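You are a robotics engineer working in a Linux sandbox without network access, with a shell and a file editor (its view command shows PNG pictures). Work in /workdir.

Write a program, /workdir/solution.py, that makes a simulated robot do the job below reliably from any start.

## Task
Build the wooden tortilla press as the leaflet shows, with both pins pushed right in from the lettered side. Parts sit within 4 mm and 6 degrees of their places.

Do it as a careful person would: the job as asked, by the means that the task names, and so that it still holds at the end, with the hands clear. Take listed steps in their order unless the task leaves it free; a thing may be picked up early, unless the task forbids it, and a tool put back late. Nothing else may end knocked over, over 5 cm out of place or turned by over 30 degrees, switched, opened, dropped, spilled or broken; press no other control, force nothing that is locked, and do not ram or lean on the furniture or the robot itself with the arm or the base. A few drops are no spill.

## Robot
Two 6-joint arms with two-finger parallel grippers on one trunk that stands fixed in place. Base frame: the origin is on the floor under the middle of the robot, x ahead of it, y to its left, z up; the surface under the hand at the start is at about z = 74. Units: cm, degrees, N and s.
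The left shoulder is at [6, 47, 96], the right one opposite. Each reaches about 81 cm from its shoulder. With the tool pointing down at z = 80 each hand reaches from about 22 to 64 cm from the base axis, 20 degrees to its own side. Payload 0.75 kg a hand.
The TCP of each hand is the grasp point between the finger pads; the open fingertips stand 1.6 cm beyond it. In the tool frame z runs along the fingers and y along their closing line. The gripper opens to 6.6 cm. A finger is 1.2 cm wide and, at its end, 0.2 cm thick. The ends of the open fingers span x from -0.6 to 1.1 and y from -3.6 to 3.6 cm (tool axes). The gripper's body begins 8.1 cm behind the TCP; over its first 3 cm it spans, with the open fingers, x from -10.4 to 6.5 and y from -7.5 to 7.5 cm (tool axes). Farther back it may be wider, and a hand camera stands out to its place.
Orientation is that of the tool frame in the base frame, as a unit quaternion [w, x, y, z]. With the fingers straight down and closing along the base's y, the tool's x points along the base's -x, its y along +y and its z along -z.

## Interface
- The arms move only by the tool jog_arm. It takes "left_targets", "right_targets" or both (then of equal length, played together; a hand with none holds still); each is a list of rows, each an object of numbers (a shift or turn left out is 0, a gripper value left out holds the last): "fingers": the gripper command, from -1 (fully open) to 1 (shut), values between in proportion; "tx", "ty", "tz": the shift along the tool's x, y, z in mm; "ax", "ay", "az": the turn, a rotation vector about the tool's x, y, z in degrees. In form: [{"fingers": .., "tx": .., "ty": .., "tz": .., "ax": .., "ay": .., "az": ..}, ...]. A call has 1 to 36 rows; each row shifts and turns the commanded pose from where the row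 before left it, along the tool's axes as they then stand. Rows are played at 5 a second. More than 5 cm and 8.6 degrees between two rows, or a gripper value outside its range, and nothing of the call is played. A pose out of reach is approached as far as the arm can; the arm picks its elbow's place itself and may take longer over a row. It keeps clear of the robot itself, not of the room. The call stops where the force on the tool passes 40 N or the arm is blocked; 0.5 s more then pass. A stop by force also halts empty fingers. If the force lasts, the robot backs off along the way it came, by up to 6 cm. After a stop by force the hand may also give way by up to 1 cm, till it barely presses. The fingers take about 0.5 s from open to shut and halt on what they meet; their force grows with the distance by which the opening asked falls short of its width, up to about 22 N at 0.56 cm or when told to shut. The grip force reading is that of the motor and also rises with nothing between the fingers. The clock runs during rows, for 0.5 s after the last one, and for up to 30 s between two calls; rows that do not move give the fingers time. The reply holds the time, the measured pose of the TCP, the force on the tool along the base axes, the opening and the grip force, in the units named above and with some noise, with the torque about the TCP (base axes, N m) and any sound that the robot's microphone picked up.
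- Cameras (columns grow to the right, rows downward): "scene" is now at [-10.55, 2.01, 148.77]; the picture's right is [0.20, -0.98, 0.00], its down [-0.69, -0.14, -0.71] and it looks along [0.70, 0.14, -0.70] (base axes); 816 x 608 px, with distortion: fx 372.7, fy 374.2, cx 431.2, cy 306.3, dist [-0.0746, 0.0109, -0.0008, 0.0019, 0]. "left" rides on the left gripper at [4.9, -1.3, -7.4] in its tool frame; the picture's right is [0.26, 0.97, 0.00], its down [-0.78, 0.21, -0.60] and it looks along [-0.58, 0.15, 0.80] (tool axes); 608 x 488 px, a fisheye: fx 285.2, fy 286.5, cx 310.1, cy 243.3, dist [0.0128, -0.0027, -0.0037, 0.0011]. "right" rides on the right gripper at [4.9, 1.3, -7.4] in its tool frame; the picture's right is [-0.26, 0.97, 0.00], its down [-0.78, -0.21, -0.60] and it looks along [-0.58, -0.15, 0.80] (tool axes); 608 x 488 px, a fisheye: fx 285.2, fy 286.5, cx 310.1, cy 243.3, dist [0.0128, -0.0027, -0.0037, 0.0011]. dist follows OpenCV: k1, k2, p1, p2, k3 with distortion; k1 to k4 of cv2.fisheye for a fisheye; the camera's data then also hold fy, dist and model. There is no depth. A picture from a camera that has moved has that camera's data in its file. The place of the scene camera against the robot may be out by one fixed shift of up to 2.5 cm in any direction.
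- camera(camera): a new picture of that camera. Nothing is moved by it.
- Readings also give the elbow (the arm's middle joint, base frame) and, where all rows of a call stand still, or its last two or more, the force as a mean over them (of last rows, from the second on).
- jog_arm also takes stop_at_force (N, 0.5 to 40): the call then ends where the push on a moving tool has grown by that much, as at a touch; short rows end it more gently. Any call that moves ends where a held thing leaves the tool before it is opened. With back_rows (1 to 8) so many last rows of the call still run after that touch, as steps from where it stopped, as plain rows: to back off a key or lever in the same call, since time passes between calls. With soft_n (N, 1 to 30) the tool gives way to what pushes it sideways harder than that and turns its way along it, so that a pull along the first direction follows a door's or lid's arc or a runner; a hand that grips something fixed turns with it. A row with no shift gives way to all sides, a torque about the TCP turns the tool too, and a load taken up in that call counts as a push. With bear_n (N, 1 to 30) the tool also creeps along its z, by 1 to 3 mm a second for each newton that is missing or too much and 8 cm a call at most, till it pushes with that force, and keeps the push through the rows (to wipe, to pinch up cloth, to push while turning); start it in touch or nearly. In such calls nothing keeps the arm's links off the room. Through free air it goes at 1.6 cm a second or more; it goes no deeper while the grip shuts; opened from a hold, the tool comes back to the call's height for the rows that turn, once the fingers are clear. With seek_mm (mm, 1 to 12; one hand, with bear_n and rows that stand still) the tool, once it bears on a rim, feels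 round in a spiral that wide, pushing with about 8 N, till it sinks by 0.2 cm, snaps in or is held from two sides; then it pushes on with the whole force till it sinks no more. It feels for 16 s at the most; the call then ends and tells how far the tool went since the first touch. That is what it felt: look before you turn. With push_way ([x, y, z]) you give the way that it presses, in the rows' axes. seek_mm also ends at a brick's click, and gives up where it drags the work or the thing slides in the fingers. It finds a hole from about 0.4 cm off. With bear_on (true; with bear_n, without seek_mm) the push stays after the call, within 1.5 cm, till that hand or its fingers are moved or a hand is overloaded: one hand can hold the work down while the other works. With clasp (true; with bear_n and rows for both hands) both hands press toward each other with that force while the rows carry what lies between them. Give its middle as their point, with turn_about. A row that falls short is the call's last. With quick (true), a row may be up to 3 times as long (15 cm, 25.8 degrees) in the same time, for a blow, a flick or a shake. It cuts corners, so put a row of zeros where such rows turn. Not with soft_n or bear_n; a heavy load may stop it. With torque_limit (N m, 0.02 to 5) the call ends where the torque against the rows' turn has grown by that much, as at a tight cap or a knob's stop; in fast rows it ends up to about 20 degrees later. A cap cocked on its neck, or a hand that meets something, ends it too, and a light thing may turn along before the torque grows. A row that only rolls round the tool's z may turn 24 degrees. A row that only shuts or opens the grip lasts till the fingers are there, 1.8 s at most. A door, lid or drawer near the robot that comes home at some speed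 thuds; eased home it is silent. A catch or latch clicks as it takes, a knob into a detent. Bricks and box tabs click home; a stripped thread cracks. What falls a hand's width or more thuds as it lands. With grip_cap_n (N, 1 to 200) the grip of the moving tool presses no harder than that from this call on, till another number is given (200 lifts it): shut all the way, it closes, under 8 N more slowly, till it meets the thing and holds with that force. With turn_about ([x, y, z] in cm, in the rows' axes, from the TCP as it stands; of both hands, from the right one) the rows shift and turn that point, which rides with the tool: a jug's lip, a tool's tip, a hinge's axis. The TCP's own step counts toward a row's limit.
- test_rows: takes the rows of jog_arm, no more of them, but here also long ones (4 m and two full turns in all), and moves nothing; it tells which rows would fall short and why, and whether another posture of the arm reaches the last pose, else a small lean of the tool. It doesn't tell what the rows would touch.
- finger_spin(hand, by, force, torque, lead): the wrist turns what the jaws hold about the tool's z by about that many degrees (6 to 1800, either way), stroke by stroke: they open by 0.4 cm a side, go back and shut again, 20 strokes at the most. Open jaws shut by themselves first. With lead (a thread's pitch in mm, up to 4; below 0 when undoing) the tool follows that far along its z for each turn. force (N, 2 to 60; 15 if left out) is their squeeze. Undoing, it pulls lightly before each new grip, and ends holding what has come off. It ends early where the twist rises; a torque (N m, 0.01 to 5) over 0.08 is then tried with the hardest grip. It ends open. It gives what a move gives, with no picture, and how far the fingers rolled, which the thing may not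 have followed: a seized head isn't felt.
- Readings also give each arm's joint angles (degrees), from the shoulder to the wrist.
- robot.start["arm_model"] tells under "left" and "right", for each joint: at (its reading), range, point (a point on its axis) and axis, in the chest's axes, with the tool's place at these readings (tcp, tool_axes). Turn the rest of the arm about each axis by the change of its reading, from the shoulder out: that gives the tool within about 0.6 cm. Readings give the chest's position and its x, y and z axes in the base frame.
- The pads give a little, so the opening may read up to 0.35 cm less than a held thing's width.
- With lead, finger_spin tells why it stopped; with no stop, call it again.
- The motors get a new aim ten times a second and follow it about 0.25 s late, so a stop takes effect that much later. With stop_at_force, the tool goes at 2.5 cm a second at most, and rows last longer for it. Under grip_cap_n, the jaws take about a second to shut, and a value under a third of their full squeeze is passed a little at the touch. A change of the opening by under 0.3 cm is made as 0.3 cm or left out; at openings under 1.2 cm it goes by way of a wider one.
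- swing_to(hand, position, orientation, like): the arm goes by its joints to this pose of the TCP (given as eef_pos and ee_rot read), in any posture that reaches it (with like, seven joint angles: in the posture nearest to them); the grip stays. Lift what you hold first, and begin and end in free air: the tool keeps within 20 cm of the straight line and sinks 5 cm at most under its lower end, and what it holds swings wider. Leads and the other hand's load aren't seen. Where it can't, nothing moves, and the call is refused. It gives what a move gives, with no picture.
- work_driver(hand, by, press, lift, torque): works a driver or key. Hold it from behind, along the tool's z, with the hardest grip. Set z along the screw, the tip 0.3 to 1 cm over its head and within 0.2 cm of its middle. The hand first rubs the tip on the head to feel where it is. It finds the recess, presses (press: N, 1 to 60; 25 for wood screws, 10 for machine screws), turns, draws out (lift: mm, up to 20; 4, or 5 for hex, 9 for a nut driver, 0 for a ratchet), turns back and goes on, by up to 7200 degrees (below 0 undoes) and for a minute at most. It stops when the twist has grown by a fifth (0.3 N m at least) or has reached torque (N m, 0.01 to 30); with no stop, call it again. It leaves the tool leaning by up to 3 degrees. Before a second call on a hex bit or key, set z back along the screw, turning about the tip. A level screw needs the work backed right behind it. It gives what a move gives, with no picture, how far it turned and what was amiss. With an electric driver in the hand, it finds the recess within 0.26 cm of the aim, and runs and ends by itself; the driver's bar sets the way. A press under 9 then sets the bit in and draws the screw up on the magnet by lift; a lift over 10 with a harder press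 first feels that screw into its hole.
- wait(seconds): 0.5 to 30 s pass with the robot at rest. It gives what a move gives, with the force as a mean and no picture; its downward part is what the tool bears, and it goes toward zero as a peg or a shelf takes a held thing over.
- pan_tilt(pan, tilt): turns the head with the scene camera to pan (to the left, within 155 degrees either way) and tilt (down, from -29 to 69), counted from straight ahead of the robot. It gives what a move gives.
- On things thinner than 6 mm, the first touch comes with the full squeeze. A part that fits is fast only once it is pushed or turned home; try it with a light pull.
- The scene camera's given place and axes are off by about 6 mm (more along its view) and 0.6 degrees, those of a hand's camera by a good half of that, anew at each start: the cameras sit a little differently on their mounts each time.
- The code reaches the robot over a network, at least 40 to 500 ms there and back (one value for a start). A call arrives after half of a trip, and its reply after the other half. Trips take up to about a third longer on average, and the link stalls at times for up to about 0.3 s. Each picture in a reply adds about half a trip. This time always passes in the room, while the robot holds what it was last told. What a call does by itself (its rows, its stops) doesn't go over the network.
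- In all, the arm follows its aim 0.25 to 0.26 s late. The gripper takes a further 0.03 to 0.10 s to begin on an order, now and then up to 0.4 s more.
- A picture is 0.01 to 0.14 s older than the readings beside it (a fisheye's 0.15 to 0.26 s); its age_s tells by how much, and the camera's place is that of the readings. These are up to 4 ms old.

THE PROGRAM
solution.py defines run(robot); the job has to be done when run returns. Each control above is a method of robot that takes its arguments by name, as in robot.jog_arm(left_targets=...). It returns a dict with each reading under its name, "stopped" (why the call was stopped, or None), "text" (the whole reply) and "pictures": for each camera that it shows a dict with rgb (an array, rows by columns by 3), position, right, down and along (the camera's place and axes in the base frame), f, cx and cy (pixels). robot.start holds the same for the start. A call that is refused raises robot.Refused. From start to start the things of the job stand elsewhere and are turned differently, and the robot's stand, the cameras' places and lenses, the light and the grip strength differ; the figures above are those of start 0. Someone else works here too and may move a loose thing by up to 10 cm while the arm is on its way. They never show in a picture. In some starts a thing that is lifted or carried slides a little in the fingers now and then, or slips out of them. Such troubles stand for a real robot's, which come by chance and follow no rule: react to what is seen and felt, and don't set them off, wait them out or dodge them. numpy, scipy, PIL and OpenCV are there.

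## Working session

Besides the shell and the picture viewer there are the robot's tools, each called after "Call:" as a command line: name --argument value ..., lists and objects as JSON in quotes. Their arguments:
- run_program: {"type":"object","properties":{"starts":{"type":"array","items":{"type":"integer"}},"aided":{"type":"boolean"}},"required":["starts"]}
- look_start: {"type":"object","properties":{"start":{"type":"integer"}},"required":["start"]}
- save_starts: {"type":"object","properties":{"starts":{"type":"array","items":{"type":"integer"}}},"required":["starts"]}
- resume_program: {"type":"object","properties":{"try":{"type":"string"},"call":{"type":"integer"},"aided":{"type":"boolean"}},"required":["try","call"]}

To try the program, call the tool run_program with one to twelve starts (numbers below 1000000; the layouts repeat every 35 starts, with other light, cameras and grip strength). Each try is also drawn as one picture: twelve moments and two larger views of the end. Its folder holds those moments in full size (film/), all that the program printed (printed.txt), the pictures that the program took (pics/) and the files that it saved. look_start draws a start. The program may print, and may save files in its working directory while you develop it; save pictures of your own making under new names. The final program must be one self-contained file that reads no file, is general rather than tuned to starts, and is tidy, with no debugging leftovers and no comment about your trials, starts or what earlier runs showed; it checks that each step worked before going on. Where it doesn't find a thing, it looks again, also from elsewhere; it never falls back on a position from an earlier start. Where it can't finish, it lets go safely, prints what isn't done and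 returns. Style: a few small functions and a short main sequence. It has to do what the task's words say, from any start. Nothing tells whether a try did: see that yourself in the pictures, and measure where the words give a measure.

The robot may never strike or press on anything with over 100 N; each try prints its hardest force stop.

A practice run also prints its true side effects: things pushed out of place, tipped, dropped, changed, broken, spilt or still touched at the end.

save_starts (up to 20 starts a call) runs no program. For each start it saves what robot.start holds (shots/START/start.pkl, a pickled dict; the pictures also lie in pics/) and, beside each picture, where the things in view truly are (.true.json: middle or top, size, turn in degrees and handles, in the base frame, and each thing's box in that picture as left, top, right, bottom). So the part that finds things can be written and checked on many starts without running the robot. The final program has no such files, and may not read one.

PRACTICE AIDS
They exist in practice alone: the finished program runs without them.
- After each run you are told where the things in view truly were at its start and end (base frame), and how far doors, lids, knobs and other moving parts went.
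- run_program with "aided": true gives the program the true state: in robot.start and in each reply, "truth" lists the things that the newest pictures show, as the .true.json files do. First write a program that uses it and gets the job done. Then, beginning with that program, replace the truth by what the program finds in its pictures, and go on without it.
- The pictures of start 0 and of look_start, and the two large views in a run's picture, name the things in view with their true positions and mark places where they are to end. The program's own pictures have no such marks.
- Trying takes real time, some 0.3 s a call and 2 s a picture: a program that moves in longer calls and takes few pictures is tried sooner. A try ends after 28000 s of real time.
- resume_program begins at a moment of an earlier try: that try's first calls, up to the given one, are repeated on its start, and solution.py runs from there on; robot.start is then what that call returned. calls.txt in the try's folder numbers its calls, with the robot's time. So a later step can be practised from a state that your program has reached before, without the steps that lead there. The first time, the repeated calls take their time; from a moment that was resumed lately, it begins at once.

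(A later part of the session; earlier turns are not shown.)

```bash
cd /workdir && cat src/g_job.py
```

```text
# ---------------------------------------------------------------- looking

def check(view, thing, enough=0.7):
    """Measures a thing on the table, searching wider if need be; it counts as lost if it isn't near its place."""
    world, doubts = view.world, [lying(0.1, 0.4), lying(1, 4), lying(1, 40)][:2 + ("post" in thing.kind)]
    thing.lost = not view.measure(thing, *doubts, enough=enough) or mistaken(view, thing, thing.pose())
    if thing is world.base and not thing.lost:
        world.lettered = np.clip(world.lettered + lettering(view), -1.5, 1.5)


def see(view, thing, enough=0.7):
    if thing.carrier:
        return see_press([view])
    check(view, thing, enough)
    if thing.lost:
        raise Trouble(f"the {thing.kind} is not where it was")


def see_held(view, arm):
    """Measures the load in the hand; False if it should show well but doesn't."""
    doubts = (0.04, 0.02, 0.04, 0.2, 0.5, 0.2), (0.5, 0.1, 0.5, 2, 8, 2)
    in_view = view.edges_seen(arm.load).mean() > 0.4
    return view.measure(arm.load, *doubts[:1 + in_view], enough=0.62) or not in_view


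def see_press(views):
    """Measures the base and the parts in it, beginning with what shows best; gives those that it saw."""
    base, doubts, seen = views[0].world.base, (lying(0.07, 0.3), lying(1, 4), lying(3, 12)), []
    sights = [(view.edges_seen(t).sum(), view, t) for view in views for t in (base, *view.world.seated())]
    sights.sort(key=lambda sight: -sight[0])
    for edges, view, thing in sights:
        if edges > 25 and view.measure(thing, *doubts[:3 if edges > 80 else 1], enough=0.65, moved=base):
            doubts, seen = (), seen + [thing]
    if doubts and sights[0][0] > 80:
        base.lost = True
        raise Trouble("the base is not where it was")
    return seen


def go_and_see(arm, points, azimuth, busy=()):
    """Takes the camera to where it sees these points, if there is such a place."""
    T = vantage(arm, points, azimuth, busy)
    dbg.log("vantage", arm.name, T if T is None else six(T @ DOWN))  #D
    if T is not None:
        arm.grip(OPEN)
        arm.travel(T)
    return T is not None


def views_round(world, points, azimuths):
    """Views of some points on the base, from each hand in turn."""
    for arm in world.arms:
        arm.other().park()
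        for azimuth in azimuths:
            if go_and_see(arm, put(world.base.pose(), points), azimuth * arm.side):
                yield arm.look()


def views_of_table(world):
    """Views from the head, then from the hands."""
    yield world.look(0)
    for arm, azimuth in itertools.product(world.arms, (180, 90)):
        for y in 10, 35:
            if go_and_see(arm, grid([32, 52], arm.side * (y + np.array([-10, 10])), [TABLE + 9]), arm.side * azimuth):
                yield arm.look()
        arm.park()
    yield from map(world.look, (25, -25))


def take_stock(view, enough):
    """Checks the things on the table that are in view, and searches for those that are lost."""
    world = view.world
    for thing in world.known():
        if thing.carrier is None and thing.kind != "leaflet" and view.edges_seen(thing).mean() > 0.45:
            check(view, thing, 0.65)
    for thing in world.things:
        if thing.lost:
            for other in world.known():
                view.picture.blank(other.shape, inv(view.eye()) @ other.pose())
            find(view, thing, enough)


def survey(world):
    """Makes sure where all things are."""
    for enough in 0.74, 0.6:
        for view in views_of_table(world):
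            take_stock(view, enough)
            if not any(thing.lost for thing in world.things):
                return
    raise Trouble("can't find: " + ", ".join(thing.kind for thing in world.things if thing.lost))


def get_bearings(world):
    """Each hand looks at the base from three sides, which tells the errors of its arm and the lettered side."""
    for view in views_round(world, grid([-11, 0, 11], [-8.7, 8.7], [1.5, 3]), (180, 130, 70)):
        see(view, world.base)
        for thing in world.known():
            if thing.kind not in ("base", "leaflet") and view.edges_seen(thing).mean() > 0.7:
                check(view, thing)
    world.site = world.base.pose()


def inspect(world):
    """Measures anew how all the parts sit in the press."""
    for part in world.seated():
        part.loosen(PLAY[part.kind])
    for view in views_round(world, grid([-12, 12], [-6.7, 4.5], [4, 9]), (170, 100)):
        see_press([view])
    world.inspected = True
    dbg.inspected(world)  #D


# ---------------------------------------------------------------- handling

def take_hold(arm, thing, grasp):
    width, planned = width_in(grasp, thing.kind), thing.pose()
    arm.other().park()
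    arm.grip(OPEN)
    arm.travel(raised(planned @ grasp, 6))
    see(arm.look(), thing)
    change = six(inv(planned) @ thing.pose())
    if norm(change[:3]) > 1.5 or norm(change[3:]) > 12:
        raise Trouble(f"the {thing.kind} lies otherwise than it seemed")
    arm.slide(raised(thing.pose() @ grasp, 3.5))
    see(arm.look(), thing, 0.62)
    arm.grip(width + (1.4 if thing.kind == "base" else 2))
    arm.reach(raised(thing.pose() @ grasp, 3.2), 0.2)
    arm.reach(thing.pose() @ grasp, 0.15, tries=3)
    arm.grip(0)
    dbg.log("gripped", thing.kind, arm.opening, width)  #D
    if not width - 0.5 < arm.opening < width + 0.3:
        raise Trouble(f"the fingers missed the {thing.kind}")


def pick(arm, thing, grasp):
    take_hold(arm, thing, grasp)
    arm.origin = thing.pose()
    thing.settle(thing.pose(), (0.2, 0.15, 0.2, 1, 2, 1.5), arm, (0, 0, 0))
    arm.bear(thing)
    arm.slide(raised(arm.pose(), 3.5), speed=1.2)
    if not see_held(arm.look(), arm):
        raise Trouble(f"the {thing.kind} is not in the hand as it should be")


def release(arm):
    arm.grip(min(arm.opening + 1.2, OPEN))
    arm.slide(raised(arm.pose(), 4.5), speed=1.2)


def let_go(arm, T, doubt, carrier=None):
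    """Stops bearing and pushing, opens and withdraws; the thing is expected to stay at T."""
    arm.load.settle(T, doubt, carrier)
    arm.bear(None)
    arm.slide(arm.pose(), free=False)
    release(arm)


def carry_to(arm, T):
    """The tool pose that puts the held thing at T."""
    return T @ inv(arm.load.pose()) @ arm.pose()


def set_down(arm, spot):
    thing = arm.load
    arm.travel(carry_to(arm, raised(spot, 2.5)))
    see_held(arm.look(), arm)
    arm.reach(carry_to(arm, raised(spot, 1)), 0.2)
    arm.slide(carry_to(arm, raised(spot, -0.2)), speed=0.4, free=False)
    let_go(arm, spot, lying(0.3, 2))
    check(arm.look(), thing)


def hop(world, thing, keep_out=(), limit=np.inf):
    """Lifts a small part to a better spot, if there is one that costs less than the limit."""
    cost, arm, grasp, spot = plan_hop(world, thing, keep_out)
    if cost < limit:
        dbg.log("hop", thing.kind, arm.name, cost, limit, thing.pose()[:2, 3], spot[:2, 3], six(grasp @ DOWN))  #D
        pick(arm, thing, grasp)
        set_down(arm, spot)
    elif limit == np.inf:
        raise Trouble(f"the {thing.kind} can't be moved to a better place")
    return cost < limit


def haul(arm, thing, grasp, poses):
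    """Slides a thing that the hand holds through these poses; False if it doesn't follow."""
    arm.slide(*raised(poses @ grasp, 0.15), free=False)
    thing.settle(flat(arm.pose() @ inv(grasp)), lying(0.4, 4), pivot=(*arm.pose()[:2, 3], TABLE))
    see(arm.look(), thing, 0.6)
    slip = six(inv(thing.pose() @ grasp) @ arm.pose())
    dbg.log("  slip", slip, six(inv(poses[-1]) @ thing.pose()))  #D
    return norm(slip[:3]) < 1.5 and norm(slip[3:]) < 12


def drag(arm, thing, grasp, route):
    """Slides a thing along a route, a stretch at a time, and at last by as much as it lags behind."""
    take_hold(arm, thing, grasp)
    steps = six(inv(route[:-1]) @ route[1:])
    route = np.vstack([route[1:-1] @ pose6((steps[1:] - steps[:-1]) / 4), route[-1:]])
    if all(haul(arm, thing, grasp, route[start:start + 4]) for start in range(0, len(route), 4)):
        haul(arm, thing, grasp, route[-1:] @ inv(thing.pose()) @ route[-1])
    arm.slide(thing.pose() @ grasp, free=False)
    release(arm)
    thing.settle(flat(thing.pose()), lying(0.5, 2))
    see(arm.look(), thing)
    dbg.log("  dragged", six(inv(route[-1]) @ thing.pose()))  #D


def shove(thing, arm, first, last, rise=0.0):
    """Pushes a thing with shut fingers, in short rising taps so that it can right itself in between."""
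    reference = thing.carrier or thing
    before = reference.pose()
    arm.other().park()
    arm.grip(OPEN)
    arm.travel(raised(first, 5))
    see(arm.look(), thing)
    arm.grip(0)
    first, last = reference.pose() @ inv(before) @ np.array([first, last])
    arm.reach(raised(first, 2), 0.2)
    arm.reach(first, 0.15, tries=2, free=False)
    taps, back = between(first, last), pose(0.7 * unit((first - last)[:3, 3]) - (0, 0, rise))
    for start, end in zip([first, *back @ taps], taps):
        arm.slide(start, end, speed=0.5, free=False)
        dbg.tapped(arm, end, thing)  #D
    arm.slide(back @ last, raised(back @ last, 5), free=False)
    arm.grip(OPEN)


def rake(world, thing):
    """Pulls a bar nearer that can't be gripped where it lies."""
    plan = plan_rake(world, thing)
    if not plan:
        raise Trouble(f"the {thing.kind} is out of reach")
    arm, first, last = plan
    dbg.log("rake", thing.kind)  #D
    shove(thing, arm, first, last)
    thing.settle(pose(0.4 * (last - first)[:3, 3]) @ thing.pose(), lying(2, 15))
    see(arm.look(), thing)


def make_room(world, room, *without):
    """Moves one of the lighter parts that stand in these clouds of points; False if none does."""
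    for thing in sorted(world.loose(), key=lambda t: world.RANK[t.kind]):
        top = TABLE + thing.shape.top + 1.5
        low = [points[points[:, 2] < top] for points in room if points[:, 2].min() < top]
        movable = thing not in without and thing not in world.obstacles(without[0])
        if movable and covers(thing.pose(), footprint(thing), low, 1.25):
            return (relocate if thing.kind in DRAGS else hop)(world, thing, low)
    return False


def relocate(world, thing, keep_out=()):
    """Makes one move toward the spot that suits a big part best; False if it lies well as it is."""
    plan = plan_drag(world, thing, keep_out)
    if plan is None:
        return False
    arm, grasp, route = plan
    if arm is None:
        rake(world, thing)
    elif not make_room(world, [*put(route, thing.shape.corners), *put(route @ grasp, hand_points(5))], thing):
        dbg.log("drag", thing.kind, arm.name, six(grasp @ DOWN), *[np.r_[T[:2, 3], heading(T)] for T in route[[0, -1]]], len(route))  #D
        drag(arm, thing, grasp, route)
    return True


def withdraw(world):
    """Puts back what a hand still holds and parks both hands, the idle one first."""
    for arm in sorted(world.arms, key=lambda a: (a.load is not None, a.time)):
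        if arm.holds():
            spot = plan_hop(world, arm.load)[3] if "post" in arm.load.kind else None
            set_down(arm, arm.origin if spot is None else spot)
        if arm.load:
            arm.load.settle(arm.load.pose(), lying(1, 5))
            arm.load.lost = True
            arm.bear(None)
        if arm.shut:
            release(arm)
        arm.park()


# ---------------------------------------------------------------- putting a part in

class Insertion:
    """A held part on its way into its seat. Distances count from home along the way out."""
    NOSES = {"plate": [HOLES["plate"], (8, 0, 0)], "lever": [HOLES["lever"]], "pin": [(9.3, 0, 0)]}
    NUDGES = np.array([(0, 0, 0), (0.2, 0, 0), (-0.2, 0, 0), (0, 0, 0.2), (0, 0, -0.2), (0.35, 0, 0), (-0.35, 0, 0)])

    def __init__(self, arm, seat, goal, grasp):
        self.arm, self.seat, self.goal, self.base = arm, seat, goal, arm.world.base
        self.planned = self.home = goal @ grasp
        self.noses, self.nudge = np.array(self.NOSES.get(seat.kind, [(0, 0, 0.8)])), np.zeros(3)
        self.lift, self.watched = 0.1 * ("post" in seat.kind), False

    def target(self, distance):
        """Where the part should be at this distance, in line with the holes that it meets as they stand."""
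        offset = sum(seat.offset(HOLES[seat.kind]) for seat in self.seat.meets[:2]) * np.array([0.5, 0.5, 0])
        return self.base.pose() @ pose(distance * self.seat.out + offset + (0, 0, self.lift)) @ self.goal

    def miss(self):
        """How far the part still is from home, and how far its nose is beside its way."""
        off = (put(self.arm.load.pose(), self.noses) - put(self.target(0), self.noses)) @ self.base.pose()[:3, :3]
        return (off @ self.seat.out).max(), norm(np.cross(off[0], self.seat.out))

    def needed(self):
        """The tool's pose on the base that puts the part home, as the part is held now."""
        return inv(self.base.pose()) @ carry_to(self.arm, self.target(0))

    def shift(self, distance, aside=0.0):
        return pose(distance * self.seat.out + self.nudge + (0, aside, 0))

    def call_watcher(self):
        """Brings the other hand's camera to where it sees the part meet the posts."""
        arm, gate = self.arm, self.seat.gates[0]
        busy = [carry_to(arm, self.target(distance)) for distance in (0, gate / 2, gate + 3)]
        posts = [seat.part for seat in self.seat.meets if "post" in seat.kind]
        tops = [put(post.pose(), grid([-1.7, 1.7], [-1.2, 1.2], [post.shape.top - 1])) for post in posts]
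        noses = put(self.target(gate), self.noses[0] + grid(*[[-2.1, 2.1]] * 3))
        azimuth = heading(self.base.pose()) + (-50 if arm.side > 0 else 210)
        self.watched = go_and_see(arm.other(), np.vstack([*tops, noses]), azimuth, [*busy, raised(busy[0], 4.5)])

    def views(self):
        return [arm.look() for arm in (self.arm, self.arm.other())[:1 + self.watched]]

    def look(self):
        """Measures the press and the part. The hand sees a pin end-on, so the watcher judges that one."""
        views, pin = self.views(), self.seat.kind == "pin"
        see_press(views)
        if not any(see_held(view, self.arm) for view in (views[::-1] if pin else views[:1])):
            raise Trouble(f"the {self.seat.kind} is not in the hand as it should be")
        if self.watched and not pin:
            views[1].measure(self.arm.load, enough=0.62)
        dbg.state(self)  #D

    def line_up(self, distance, free):
        """Brings the part in line with its way; from then on the hand keeps to that line."""
        for attempt in range(5):
            ahead, beside = self.miss()
            if norm(six(inv(self.planned) @ self.needed())[3:]) > 15:
                raise Trouble(f"the {self.seat.kind} has turned in the fingers")
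            if beside < 0.07 + 0.02 * attempt and distance - 0.2 < ahead < distance + 0.6:
                break
            nose = put(inv(self.arm.pose()) @ self.arm.load.pose(), self.noses)[0]
            T = carry_to(self.arm, self.target(np.clip(ahead, distance, distance + 0.2)))
            self.arm.reach(T, 0.09, nose, 4, free)
            self.look()
        self.home = self.needed()

    def move(self, *shifts):
        """Takes the hand through these shifts from home, and tells how far out the part then is."""
        self.arm.slide(*(self.base.pose() @ shift @ self.home for shift in shifts), speed=0.5, free=False)
        for seat in self.seat.meets:
            seat.part.jog()
        self.look()
        return self.miss()[0]

    def push(self, distance):
        """Moves the part on to this distance in short steps; where it catches, backs off and gives False."""
        ahead = self.miss()[0]
        steps = np.linspace(ahead, distance, int(abs(ahead - distance) / 1.7) + 2)
        if all(self.move(self.shift(a), self.shift(b)) < b + 0.45 for a, b in zip(steps, steps[1:])):
            return True
        dbg.log("  CAUGHT", self.seat.name, distance)  #D
        self.move(self.shift(self.miss()[0] + 0.7))
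        self.home = pose((self.needed() - self.home)[:3, 3] * abs(self.seat.out)) @ self.home
        return False

    def edge_in(self, gate, side):
        """Leads one edge of the canted part into a narrow gap, presses it to that side and straightens it."""
        edge = pose(put(self.goal, self.noses)[0] - 1.5 * self.seat.out + (0, 1.8 * side, 0))
        cant = edge @ pose(turn=13 * np.cross(self.seat.out, (0, side, 0))) @ inv(edge)
        steps = [self.shift(gate + d, side * aside) @ cant for d, aside in ((0.4, -0.3), (-0.45, -0.3), (-0.45, 0.2))]
        dbg.log("  edge in", side)  #D
        self.move(*steps, self.shift(gate - 0.55, 0.2 * side))

    def pass_gate(self, gate):
        """Moves the part into an opening, in another way each time that it catches."""
        first, narrow = gate == self.seat.gates[0], self.seat.kind != "pin" and gate < 5
        for attempt, nudge in enumerate(self.NUDGES):
            self.nudge = np.array([0, 0, self.lift * (attempt > 2)]) if narrow else nudge
            if first or self.seat.kind == "plate":
                self.line_up(gate + 0.4, first)
            if narrow and attempt % 3:
                self.edge_in(gate, (-1) ** attempt)
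            if self.push(gate - 1):
                return
        raise Trouble(f"{self.seat.name} does not go in")

    def push_home(self):
        """Goes the rest of the way; a post ends at the outer wall of its slot, which leaves most room between."""
        self.nudge = np.zeros(3)
        if not (self.push(0.8) or self.push(0.8)):
            raise Trouble(f"{self.seat.name} sticks")
        for beyond in 0.1, 0.25, 0.4, 0.6:
            if self.move(self.shift(-beyond)) < 0.12:
                break
        if self.lift:
            self.move(raised(self.shift(-beyond, 0.05 * self.seat.at[1, 3]), -0.07))

    def leave(self):
        """Lets go of the part in its seat, and sees how it sits."""
        seat, part, self.lift = self.seat, self.arm.load, 0
        ahead, seat.part = 0 if seat.kind in DRAGS else max(self.miss()[0], 0), part
        let_go(self.arm, self.target(ahead), np.multiply(PLAY[part.kind], 1 + min(ahead, 3)), self.base)
        for other in seat.meets:
            other.part.jog()
        see_press(self.views())
        dbg.seated(self.arm.world, seat, self.goal)  #D

    def run(self):
        """Goes through all openings, or backs out. A pin is left half way, since it jams easily while it is held."""
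        arm, seat = self.arm, self.seat
        arm.travel(carry_to(arm, self.target(seat.gates[0] + 1.6)))
        if seat.meets:
            self.call_watcher()
        self.look()
        try:
            for gate in seat.gates:
                self.pass_gate(gate)
            if seat.kind != "pin":
                self.push_home()
        except Trouble as trouble:
            ahead, held = self.miss()[0], arm.holds()
            if ahead > (0.8 if held and seat.kind in DRAGS else seat.gates[-1] - 0.3):
                if held:
                    arm.slide(self.base.pose() @ self.shift(seat.gates[0] + 1.5) @ self.home, speed=0.7, free=False)
                raise
            print(trouble)
            dbg.log("TROUBLE", trouble)  #D
        self.leave()


def assemble(world, seat):
    """Makes one move toward filling a seat: brings its part within reach, clears the way, or puts the part in."""
    base = world.base.pose()
    for part in [] if world.seated() else world.loose("short post") + world.loose("tall post") + world.loose("pin"):
        if hemmed_in(world, part) and hop(world, part, world.work_room(7), 9):
            return
    room = [put(base, seat.run_in())]
    thing = min(world.loose(seat.kind),
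                key=lambda t: choose(world, t, seat)[0] - 2 * covers(t.pose(), footprint(t), room, 1.25))
    cost, arm, grasp, goal = choose(world, thing, seat)
    if relocate(world, thing) if thing.kind in DRAGS else cost > 1.5 and hop(world, thing, room, cost - 0.7):
        return
    if not np.isfinite(cost):
        raise Trouble(f"{seat.name} is out of reach")
    room.append(np.vstack([put(base @ shift @ goal @ grasp, hand_points(5)) for shift in (np.eye(4), seat.outside)]))
    if not make_room(world, room, world.base, thing):
        dbg.log("choose", seat.name, cost, arm.name, thing.pose()[:3, 3], six(grasp @ DOWN), six(goal))  #D
        pick(arm, thing, grasp)
        Insertion(arm, seat, goal, grasp).run()


def poke(world, seat):
    """Pushes a part that isn't yet in its place, and sees how far it went. A pin's drooping head is lifted along."""
    if seat.pushes_left == 0:
        raise Trouble(f"{seat.name} does not go home")
    seat.pushes_left -= 1
    plan, before, after = plan_poke(world, seat), seat.offset(POKES[seat.kind]), after_poke(seat)
    dbg.log("poke", seat.name, seat.offset(seat.part.shape.middle), plan and (plan[0].name, six(plan[1] @ DOWN)[3:]))  #D
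    if not plan:
        return
    world.inspected = False
    shove(seat.part, *plan, rise=0.085 * norm(before) * (seat.kind == "pin"))
    for other in seat.meets:
        other.part.jog()
    seat.expect(0.35 * before + 0.65 * after, 0.35 * abs(before - after))
    if seat.part not in see_press([plan[0].look()]):
        seat.expect(before, 0.55 * abs(before - after))
        inspect(world)
    dbg.seated(world, seat, seat.at)  #D


def place_base(world):
    """Makes one move toward the best site for the empty base; False once it is there with its lettered side known."""
    if world.lettered < 0:
        world.base.anchor, world.lettered = world.base.anchor @ about("z", 180), -world.lettered
    if relocate(world, world.base):
        return True
    if world.lettered < 0.45:
        world.site = None
        raise Trouble("can't tell the lettered side")
    return False


def next_step(world):
    """Does what comes next; False if nothing is left to do."""
    survey(world)
    fallen = [thing for thing in world.loose() if thing.fallen()]
    seat = next((seat for seat in world.seats if seat.part is None or seat.wants_push()), None)
    if world.site is None:
        get_bearings(world)
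    elif fallen:
        hop(world, fallen[0])
    elif seat and (world.seated() or not place_base(world)):
        world.site = world.base.pose()
        (poke if seat.part else assemble)(world, seat)
    elif not seat and not world.inspected:
        inspect(world)
    else:
        return seat is not None
    return True


def run(robot):
    dbg.start(robot)  #D
    world = dbg.restore(robot) or World(robot)  #D
    #F world = World(robot)
    troubles = []
    for steps_left in range(80, -1, -1):
        try:
            withdraw(world)
            dbg.checkpoint(world)  #D
            hopeless = steps_left < 3 or len(troubles) > 15 or any(troubles.count(t) > 4 for t in troubles)
            if hopeless or not next_step(world):
                break
        except (Trouble, robot.Refused) as trouble:
            print(trouble)
            dbg.log("TROUBLE", trouble)  #D
            troubles.append(str(trouble))
    left = [seat.name for seat in world.seats if seat.part is None or seat.fault() > 1]
    print("Not done: " + ", ".join(left) if left else "The press is built.")
    dbg.finish(world)  #D
```

```bash
cd /workdir && cat src/d_arm.py src/e_survey.py
```

```text
# ---------------------------------------------------------------- arms

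UPPER, FORE, HAND, BEND = 30.6, 30.0, 20.0, 11.23
LIMITS = np.array([[-170, -80, 12, -170, 5, -173], [170, 81, 160, 170, 124, 173]])
DOWN = about("y", 180)


def forward(side, q):
    """The tool's pose for waist, shoulder, elbow, roll, pitch and spin."""
    T = pose((6, 47 * side, 96))
    for length, axis, angle in zip((0, 0, UPPER, FORE, 0, HAND), "zyyzyz", np.moveaxis(q, -1, 0)):
        T = T @ pose((0, 0, length)) @ about(axis, angle)
    return T


def backward(side, T):
    """The joints for a tool pose; the elbow is straight where the pose is out of reach."""
    x, y, z = np.moveaxis(T[..., :3, 3] - HAND * T[..., :3, 2] - (6, 47 * side, 96), -1, 0)
    elbow = np.arccos(np.clip((x * x + y * y + z * z - UPPER ** 2 - FORE ** 2) / (2 * UPPER * FORE), -1, 1))
    shoulder = np.arctan2(np.hypot(x, y), z) - np.arctan2(FORE * np.sin(elbow), UPPER + FORE * np.cos(elbow))
    waist, shoulder, elbow = np.degrees([np.arctan2(y, x), shoulder, elbow])
    R = about("y", -shoulder - elbow) @ about("z", -waist) @ T
    wrist = [np.arctan2(R[..., 1, 2], R[..., 0, 2]), np.arccos(R[..., 2, 2].clip(-1, 1)),
             np.arctan2(R[..., 2, 1], -R[..., 2, 0])]
    return np.stack([waist, shoulder, elbow, *np.degrees(wrist)], -1)


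def radii(q):
    """How far out the elbow, the wrist and the tool are."""
    _, shoulder, elbow, roll, pitch, _ = np.radians(np.moveaxis(q, -1, 0))
    hand = np.sin(shoulder + elbow) * np.cos(pitch) + np.cos(shoulder + elbow) * np.sin(pitch) * np.cos(roll)
    return np.cumsum([UPPER * np.sin(shoulder), FORE * np.sin(shoulder + elbow), HAND * hand], 0)


def strain(q, mass=0.0):
    """A cost that grows toward the limits of the joints and of the shoulder's strength, and is infinite beyond."""
    elbow, wrist, tool = radii(q)
    moment = 0.9 * (elbow + wrist) + (0.4 + mass) * tool
    room = np.stack([q[..., 2] - 14, 150 - q[..., 2], 80 - q[..., 1], 110 - abs(q[..., 3]),
                     q[..., 4] - 12, 118 - q[..., 4], 168 - abs(q[..., 5]), 1.3 * (122 - moment)], -1)
    return np.where(room.min(-1) > 0, (np.clip(1 - room / 22, 0, 1) ** 2).sum(-1), np.inf)


def hand_points(opening):
    """Points on the outside of the gripper, in the tool frame."""
    fingers = [(x, s * (opening / 2 + y), z) for s in (-1, 1) for z in np.linspace(1.6, -8, 9)
               for x in (0.17 * z - 0.4, 0.4, 1.3 - 0.25 * max(z, -5)) for y in (0, min(1.1 - 0.55 * z, 3.8))]
    body = grid(np.linspace(-10.4, 6.5, 9), np.linspace(-7.5, 7.5, 8), [-8.1])
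    back = grid([-10.4, -2, 6.5], [-7.5, -2.5, 2.5, 7.5], [-11.1, -14])
    return np.vstack([fingers, body, back])


def clearance(some, others):
    """The least gap between two sets of points with radii."""
    return (cdist(some[0], others[0]) - some[1][:, None] - others[1]).min()


class Arm:
    """One arm with its camera. Poses are the true ones, as far as the filter knows them."""
    SLACK = np.array([0.06, 0.06, 0.06, 0.15, 0.15, 0.15])

    def __init__(self, world, name):
        self.world, self.robot, self.belief, self.name = world, world.robot, world.belief, name
        self.side = 1 if name == "left" else -1
        self.offsets = self.belief.block([1, 0.8, 0.85, 2.4, 1.7, 2.2])
        self.skew = self.belief.block([0.15, 0.15, 0.2, 0.35, 0.35, 0.3])
        self.slack = self.belief.block(self.SLACK)
        self.drift, self.bias, self.load = np.zeros(6), np.zeros((2, 6)), None
        self.mass, self.origin, self.shut = 0.0, None, False
        self.read(self.robot.start)
        self.aim, self.unsure = self.q - self.lag(self.q), True
        self.find_mount(Picture(self.robot.start["pictures"][name]))

    def read(self, reply):
        self.posture = list(map(float, reply[self.name + "_joint angles"]))
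        q = np.delete(self.posture, 2)
        q = q * [-self.side, 1, 1, -self.side, 1, -self.side] + [0, BEND, -BEND, 0, 0, 0]
        places = forward(self.side, q + np.vstack([np.zeros(6), 0.1 * np.eye(6)]))[:, :3, 3]
        J = (places[1:] - places[0]).T / 0.1
        self.q = q + J.T @ np.linalg.solve(J @ J.T + 0.2 * np.eye(3), reply[self.name + "_eef_pos"] - places[0])
        self.opening, self.time = reply[self.name + "_gripper_width"], reply["time"]

    def find_mount(self, picture):
        """Finds the camera's place on the gripper from the fingertips in a picture."""
        self.table_colour = picture.table_colour
        T = inv(picture.pose) @ forward(self.side, self.q)
        prior = np.diag(np.square([0.3, 0.3, 0.4, 0.05, 0.05, 0.05]))
        score, error, _ = fit(picture, finger_shape(self.opening, FINGER[:2]), T, prior)
        dbg.log(self.name, "mount", score, error)  #D
        self.mount = inv(T @ pose(error[:3] * (score > 0.7)))

    def pose(self, x=None):
        x = self.belief.x if x is None else x
        return forward(self.side, self.q + x[..., self.offsets]) @ pose6(x[..., self.skew] + x[..., self.slack])

    def joints(self, T):
        """The readings at which the tool is at T."""
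        x = self.belief.x
        return backward(self.side, T @ inv(pose6(x[self.skew] + x[self.slack]))) - x[self.offsets]

    def other(self):
        return self.world.arms[self.side > 0]

    def solids(self, T):
        """What the hand hides things with, at the tool pose T."""
        return [(finger_shape(min(self.opening + 0.55, OPEN), FINGER), T), (GRIPPER, T)]

    def look(self):
        picture = Picture(dbg.truth(self.robot.camera(camera=self.name))["pictures"][self.name], self.table_colour)
        other = self.other().solids(inv(self.pose() @ self.mount) @ self.other().pose())
        return View(self.world, picture, lambda x: self.pose(x) @ self.mount, self.solids(inv(self.mount))[:1] + other)

    def lag(self, q):
        """Reading less command of each joint: friction and sag, for the way in which it last went."""
        upper, fore = np.sin(np.radians([q[1], q[1] + q[2]]))
        rising = [-0.12, -0.1 + 0.36 * upper + 0.22 * fore, 0.15, -0.15, -0.17, -0.1] + self.bias[1]
        falling = [0.13, 0.22 + 1.44 * upper + 0.96 * fore, 0.68, 0.12, 0.27, 0.1] + self.bias[0]
        elbow, _, tool = radii(q)
        sag = self.mass * np.array([0, 0.045 * tool, 0.05 * (tool - elbow), 0, 0, 0])
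        return falling + (rising - falling) * (self.drift + 1) / 2 + sag

    def play(self, rows, free=True):
        slack = self.SLACK * (1 if free and self.mass < 0.3 else 2.5)
        for start in range(0, len(rows), 36):
            reply = self.robot.jog_arm(**{self.name + "_targets": rows[start:start + 36]})
            before = self.q
            self.read(reply)
            self.belief.fade(self.slack, slack, 0.93 * np.exp(-abs(self.q - before).max() / 25))
            dbg.moved(self, reply)  #D
            if reply["stopped"]:
                self.aim, self.unsure = self.q, True
                raise Trouble(f"the {self.name} arm was stopped: {reply['stopped']}")

    def follow(self, way, speed, free=True):
        """Goes through these joint readings, at most speed cm a row, and makes up for the joints' lag."""
        way = np.vstack([self.q, way.clip(*LIMITS)])
        tools = forward(self.side, way)
        steps = six(inv(tools[:-1]) @ tools[1:])
        lengths = np.maximum(norm(steps[:, :3], axis=1), abs(np.diff(way, axis=0)).max(1) / 2) + 1e-6
        marks = np.r_[0, np.cumsum(lengths)]
        ramp = np.arange(1, int(marks[-1] / speed + 0.7 * min(marks[-1], 4)) + 2)
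        pace = np.cumsum(np.minimum(np.minimum(ramp, ramp[::-1]), 3))
        rows, last = [], self.q
        for q in np.array([np.interp(pace / pace[-1] * marks[-1], marks, joint) for joint in way.T]).T:
            self.drift = np.clip(self.drift + (q - last) / 0.08, -1, 1)
            last, before, self.aim = q, forward(self.side, self.aim), q - self.lag(q)
            step = six(inv(before) @ forward(self.side, self.aim))
            parts = int(max(norm(step[:3]) / 4.8, norm(step[3:]) / 8.3)) + 1
            stops = before @ pose6(np.outer(np.arange(parts + 1) / parts, step))
            rows += [dict(zip(("tx", "ty", "tz", "ax", "ay", "az"), map(float, row * (10, 10, 10, 1, 1, 1))))
                     for row in six(inv(stops[:-1]) @ stops[1:])]
        self.play(rows + [{"tx": 0.0}], free)
        dbg.followed(self, last, free)  #D
        if abs(self.q - last).max() > 6:
            self.aim = (self.q - self.lag(self.q)).clip(*LIMITS)
            self.swing()
            raise Trouble(f"the {self.name} arm did not get there")
        if free:
            self.bias += np.array([self.drift == -1, self.drift == 1]) * 0.4 * np.clip(self.q - last, -1, 1)

    def slide(self, *poses, speed=1.0, free=True):
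        """Straight moves through these poses."""
        legs = [between(A, B) for A, B in zip([self.pose(), *poses], poses)]
        self.follow(self.joints(np.vstack(legs)), speed, free)

    def reach(self, T, within=0.12, point=(0, 0, 0), tries=5, free=True):
        """A straight move, repeated till a point of the tool is this near its place."""
        for _ in range(tries):
            self.slide(T, free=free)
            miss = norm(put(T, [point]) - put(self.pose(), [point]))
            dbg.log("    reach", miss)  #D
            if miss < within:
                return

    def hull(self):
        """Points on the gripper and on what it holds."""
        points = hand_points(self.opening)
        if self.load is None:
            return points
        shape = self.load.shape
        return np.vstack([points, put(inv(self.pose()) @ self.load.pose(), [*shape.points[::6], *shape.corners])])

    def route(self, T):
        """Joint readings that lead up, over what is in the way and down to T, and their gap to the other arm."""
        here, hull, relief = self.pose(), self.hull(), self.world.relief(1.5, self.load)
        routes, other = [], self.other().outside(self.other().q)
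        for drawn_in in np.outer([0, 1, 2], [0, -10, 18, 0, -8, 0]):
            for level in np.arange(min(here[2, 3], T[2, 3], 118), 120, 1.5):
                up, down = (self.joints(between(P, raised(P, max(level - P[2, 3], 0)))) for P in (here, T))
                across = np.linspace(up[-1], down[-1], 40) + np.outer(np.sin(np.linspace(0, np.pi, 40)), drawn_in)
                if relief.gap(forward(self.side, across.clip(*LIMITS) + self.belief.x[self.offsets]), hull).min() > 1:
                    break
            way = np.vstack([up, across, down[::-1], self.joints(T)])
            routes.append((way, clearance(self.outside(way[::3]), other)))
            if routes[-1][1] > 3:
                break
        return max(routes, key=lambda route: route[1])

    def travel(self, T):
        self.follow(self.route(T)[0], 3.5 if self.load is None else 2.5)

    def outside(self, q):
        """Points on the hand and inside the wrist and forearm for these readings, and the arm's radius at each."""
        q = np.reshape(q, (-1, 6)) + self.belief.x[self.offsets]
        tools, hand = forward(self.side, q), np.vstack([hand_points(OPEN), (0, 0, -15)])
        elbow = put(pose((6, 47 * self.side, 96)) @ about("z", q[:, 0]) @ about("y", q[:, 1]), [(0, 0, UPPER)])
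        wrist = put(tools, [(0, 0, -HAND)])
        points = np.concatenate([put(tools, hand), wrist + np.linspace(0, 1, 7)[:, None] * (elbow - wrist)], 1)
        return points.reshape(-1, 3), np.tile(np.r_[np.zeros(len(hand) - 1), np.full(8, 4.0)], len(q))

    def grip(self, opening):
        self.shut = opening == 0
        self.play([{"fingers": float(np.clip(1 - 2 * opening / OPEN, -1, 1))}, {"tx": 0.0}])

    def bear(self, load):
        """Takes on a load or none; the arm bends a little differently then."""
        mass = MASS[load.kind] if load else 0.0
        self.belief.loosen(self.slack, 8 * (mass - self.mass) * self.SLACK)
        self.load, self.mass = load, mass

    def holds(self):
        """Whether the load is still between the fingers."""
        if self.load:
            self.grip(0)
        return self.load is not None and self.opening > 1.5

    def swing(self):
        """Swings to the aim, near as it is, so that the commanded pose is known for certain."""
        aim = forward(self.side, self.aim)
        turn = np.roll(Rotation.from_matrix(aim[:3, :3]).as_quat(), 1)
        self.read(self.robot.swing_to(hand=self.name, position=aim[:3, 3].tolist(), orientation=turn.tolist(),
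                                      like=self.posture))
        self.bias[:], self.unsure = 0, False

    def park(self):
        """Goes out of the way."""
        T = pose((30, 55 * self.side, 105)) @ DOWN
        if norm(self.pose()[:3, 3] - T[:3, 3]) > 4:
            self.travel(T)
        if self.unsure:
            self.swing()


# ---------------------------------------------------------------- the table as a whole

def pieces_of(things):
    return [piece for thing in things for piece in thing.pieces()]


def find_table(picture):
    """The nearest and the farthest corner of the table top."""
    xs, ys = np.arange(20, 110), np.arange(-80, 85)
    points = put(inv(picture.pose), grid(xs, ys, [TABLE]))
    grey = sample(picture.tones["grey"], picture.pixels(points)) > 0.45
    grey = cv2.morphologyEx(np.uint8(grey & picture.shows(points)).reshape(len(xs), -1), cv2.MORPH_OPEN, np.ones((4, 4)))
    patches = cv2.connectedComponentsWithStats(grey)[2][1:]
    y, x, width, depth, _ = patches[patches[:, 4].argmax()]
    return np.array([[xs[x], ys[y]], [xs[x] + depth, ys[y] + width]])


class World:
    RANK = {"base": 3, "plate": 2, "lever": 2, "tall post": 1, "short post": 1}

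    def __init__(self, robot):
        self.robot, self.belief, self.seats = robot, Belief(), make_seats()
        self.arms = [Arm(self, "left"), Arm(self, "right")]
        self.things = [Thing(self.belief, kind) for kind in (
            "base", "leaflet", "pin rest", "plate", "lever", *["tall post", "short post", "pin"] * 2)]
        self.base, self.site, self.table, self.lettered, self.inspected = self.things[0], None, None, 0.0, False
        self.head = self.belief.block([1.5, 1.5, 1.5, 0.5, 0.5, 0.5])

    def look(self, pan):
        """A view from the scene camera."""
        self.robot.pan_tilt(pan=pan, tilt=42)
        picture = Picture(dbg.truth(self.robot.camera(camera="scene"))["pictures"]["scene"])
        self.belief.loosen(self.head, [0.1, 0.1, 0.1, 0.05, 0.05, 0.05])
        if self.table is None:
            self.table = find_table(picture)
        return View(self, picture, lambda x: pose(x[..., self.head][..., :3]) @ picture.pose
                    @ pose(turn=x[..., self.head][..., 3:]))

    def known(self):
        return [t for t in self.things if not t.lost and not getattr(t.carrier, "lost", False)]

    def loose(self, kind=None):
        """The parts of a kind that lie on the table; without a kind, all that may be cleared away."""
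        return [t for t in self.known() if t.carrier is None and (t.kind == kind if kind else t.kind in self.RANK)]

    def seated(self):
        return [seat.part for seat in self.seats if seat.part]

    def obstacles(self, thing):
        """What must not be moved to make way for a thing."""
        return [t for t in self.known() if t is not thing and t.carrier is None
                and self.RANK.get(t.kind, 9) >= self.RANK.get(thing.kind, 0)]

    def work_room(self, margin):
        """The room that the base takes up at its site, and that the posts need at its ends."""
        return [put(self.site, box(-x, x, -y, y, 0, 3).reshape(-1, 3)) for x, y in np.add([(12, 8.5), (17, 5)], margin)]

    def relief(self, margin, *without):
        return Relief(pieces_of(t for t in self.known() if t not in without), margin)

    def reliefs(self, *without):
        return [self.relief(margin, *without) for margin in (0.25, 1.5)]

    def fixed_reliefs(self):
        """The reliefs of the things that are never cleared away."""
        return self.reliefs(*self.loose(), *self.seated())


def candidates(view, thing, rest):
    """The spots at which a thing, lying in this way on the table or on the base, best matches its tone."""
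    picture, shape, world, to_eye = view.picture, thing.shape, view.world, inv(view.eye())
    step, middle, found = {"pin": 0.5, "leaflet": 2}.get(thing.kind, 1), put(rest, [shape.middle])[0], []
    cells = grid(*(np.arange(*ends, step) for ends in world.table.T + [(2, 0), (4, -4)]), [0.0])
    cells[:, 2] = Relief(pieces_of(t for t in world.known() if t is world.base), 0).height(cells) + middle[2]
    middles = put(to_eye, cells)
    ok = sample(cv2.blur(picture.tones[shape.tone], (5, 5)), picture.pixels(middles)) > 0.3
    ok[ok] = picture.shows(middles[ok], view.others(thing))
    for tile in np.unique(cells[ok] // 15, axis=0):
        here = ok & (cells // 15 == tile).all(1)
        band = 0.9 * step * picture.data["f"] / norm(middles[here][0])
        for yaw in range(-36, 37 if thing.kind == "leaflet" else 324, 12):
            poses = pose(cells[here], (0, 0, yaw)) @ pose(-middle) @ rest
            scores = picture.contrast(shape, to_eye @ poses, band=band)
            found.append((scores.max(), poses[scores.argmax()]))
    return [T for _, T in sorted(found, key=lambda f: -f[0])[:10]]


def match(view, thing, T, shape):
    """Draws a shape onto the picture from a thing's rough pose on the table: how well it then fits, and its pose."""
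    to_eye, others, axes = inv(view.eye()), view.others(thing), np.kron(np.eye(2), T[:3, :3])
    prior = axes.T @ np.diag(np.square(lying(0.8, 8))) @ axes
    edges, error, _ = snap(view.picture, shape, to_eye @ T, prior, others, np.zeros(6), (2.5, 1.5, 1))
    T = T @ pose6(error)
    tone = view.picture.contrast(shape, (to_eye @ T)[None], others, 2)[0]
    return (edges + tone) / 2, T


def mistaken(view, thing, T):
    """Whether a post of the other length fits better, with its foot or its top at the same spot of the picture."""
    if "post" not in thing.kind:
        return False
    rival = SHAPES["tall post" if thing.kind == "short post" else "short post"]
    top, rival_top = put(T, [(0, 0, thing.shape.top), (0, 0, rival.top)])
    ray = top - view.eye()[:3, 3]
    shift = top - rival_top + ray * (rival_top - top)[2] / ray[2]
    best = max(match(view, thing, U, rival)[0] for U in (T, pose(shift) @ T))
    dbg.log("      rival", thing.kind, best, "own", match(view, thing, T, thing.shape)[0])  #D
    return best > max(match(view, thing, T, thing.shape)[0] + 0.06, 0.6)


def find(view, thing, enough):
    """Searches the whole table for a thing; the base keeps its lettered side."""
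    found = [(score - 0.05 * min(i, 1), T) for i, rest in enumerate(RESTS[thing.kind])
             for score, T in (match(view, thing, T, thing.shape) for T in candidates(view, thing, rest))]
    dbg.found(view, thing, found)  #D
    for score, T in sorted(found, key=lambda f: -f[0]):
        if score > enough * (0.6 if thing.kind == "leaflet" else 1) and not mistaken(view, thing, T):
            turned = thing.kind == "base" and thing.anchor is not None and T[:3, 0] @ thing.pose()[:3, 0] < 0
            thing.settle(T @ about("z", 180 * turned), lying(5, 10))
            thing.lost = not view.measure(thing, enough=0.3, wide=False)
            return


def lettering(view):
    """How much more the base's -y side looks lettered than its +y side: the label is paler than the wood."""
    T, evidence = inv(view.eye()) @ view.world.base.pose(), 0
    for side in -1, 1:
        spots = grid(np.arange(-11, 11.1, 0.5), [8.52 * side], [0.8, 1.2, 1.6, 2.0])
        points = put(T, spots)
        shown = view.picture.shows(points, view.others(view.world.base))
        cream = sample(view.picture.cream, view.picture.pixels(points))
        label, ends = cream[shown & (abs(spots[:, 0]) < 6)], cream[shown & (abs(spots[:, 0]) > 7)]
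        if len(label) > 30 and len(ends) > 20 and unit(-points.mean(0)) @ T[:3, 1] * side > 0.25:
            paler = np.percentile(label, 60) - np.percentile(ends, 60)
            dbg.log("  label", side, paler, unit(-points.mean(0)) @ T[:3, 1] * side)  #D
            evidence -= side * np.clip(paler - 0.36, -0.3, 0.3)
    return evidence
```

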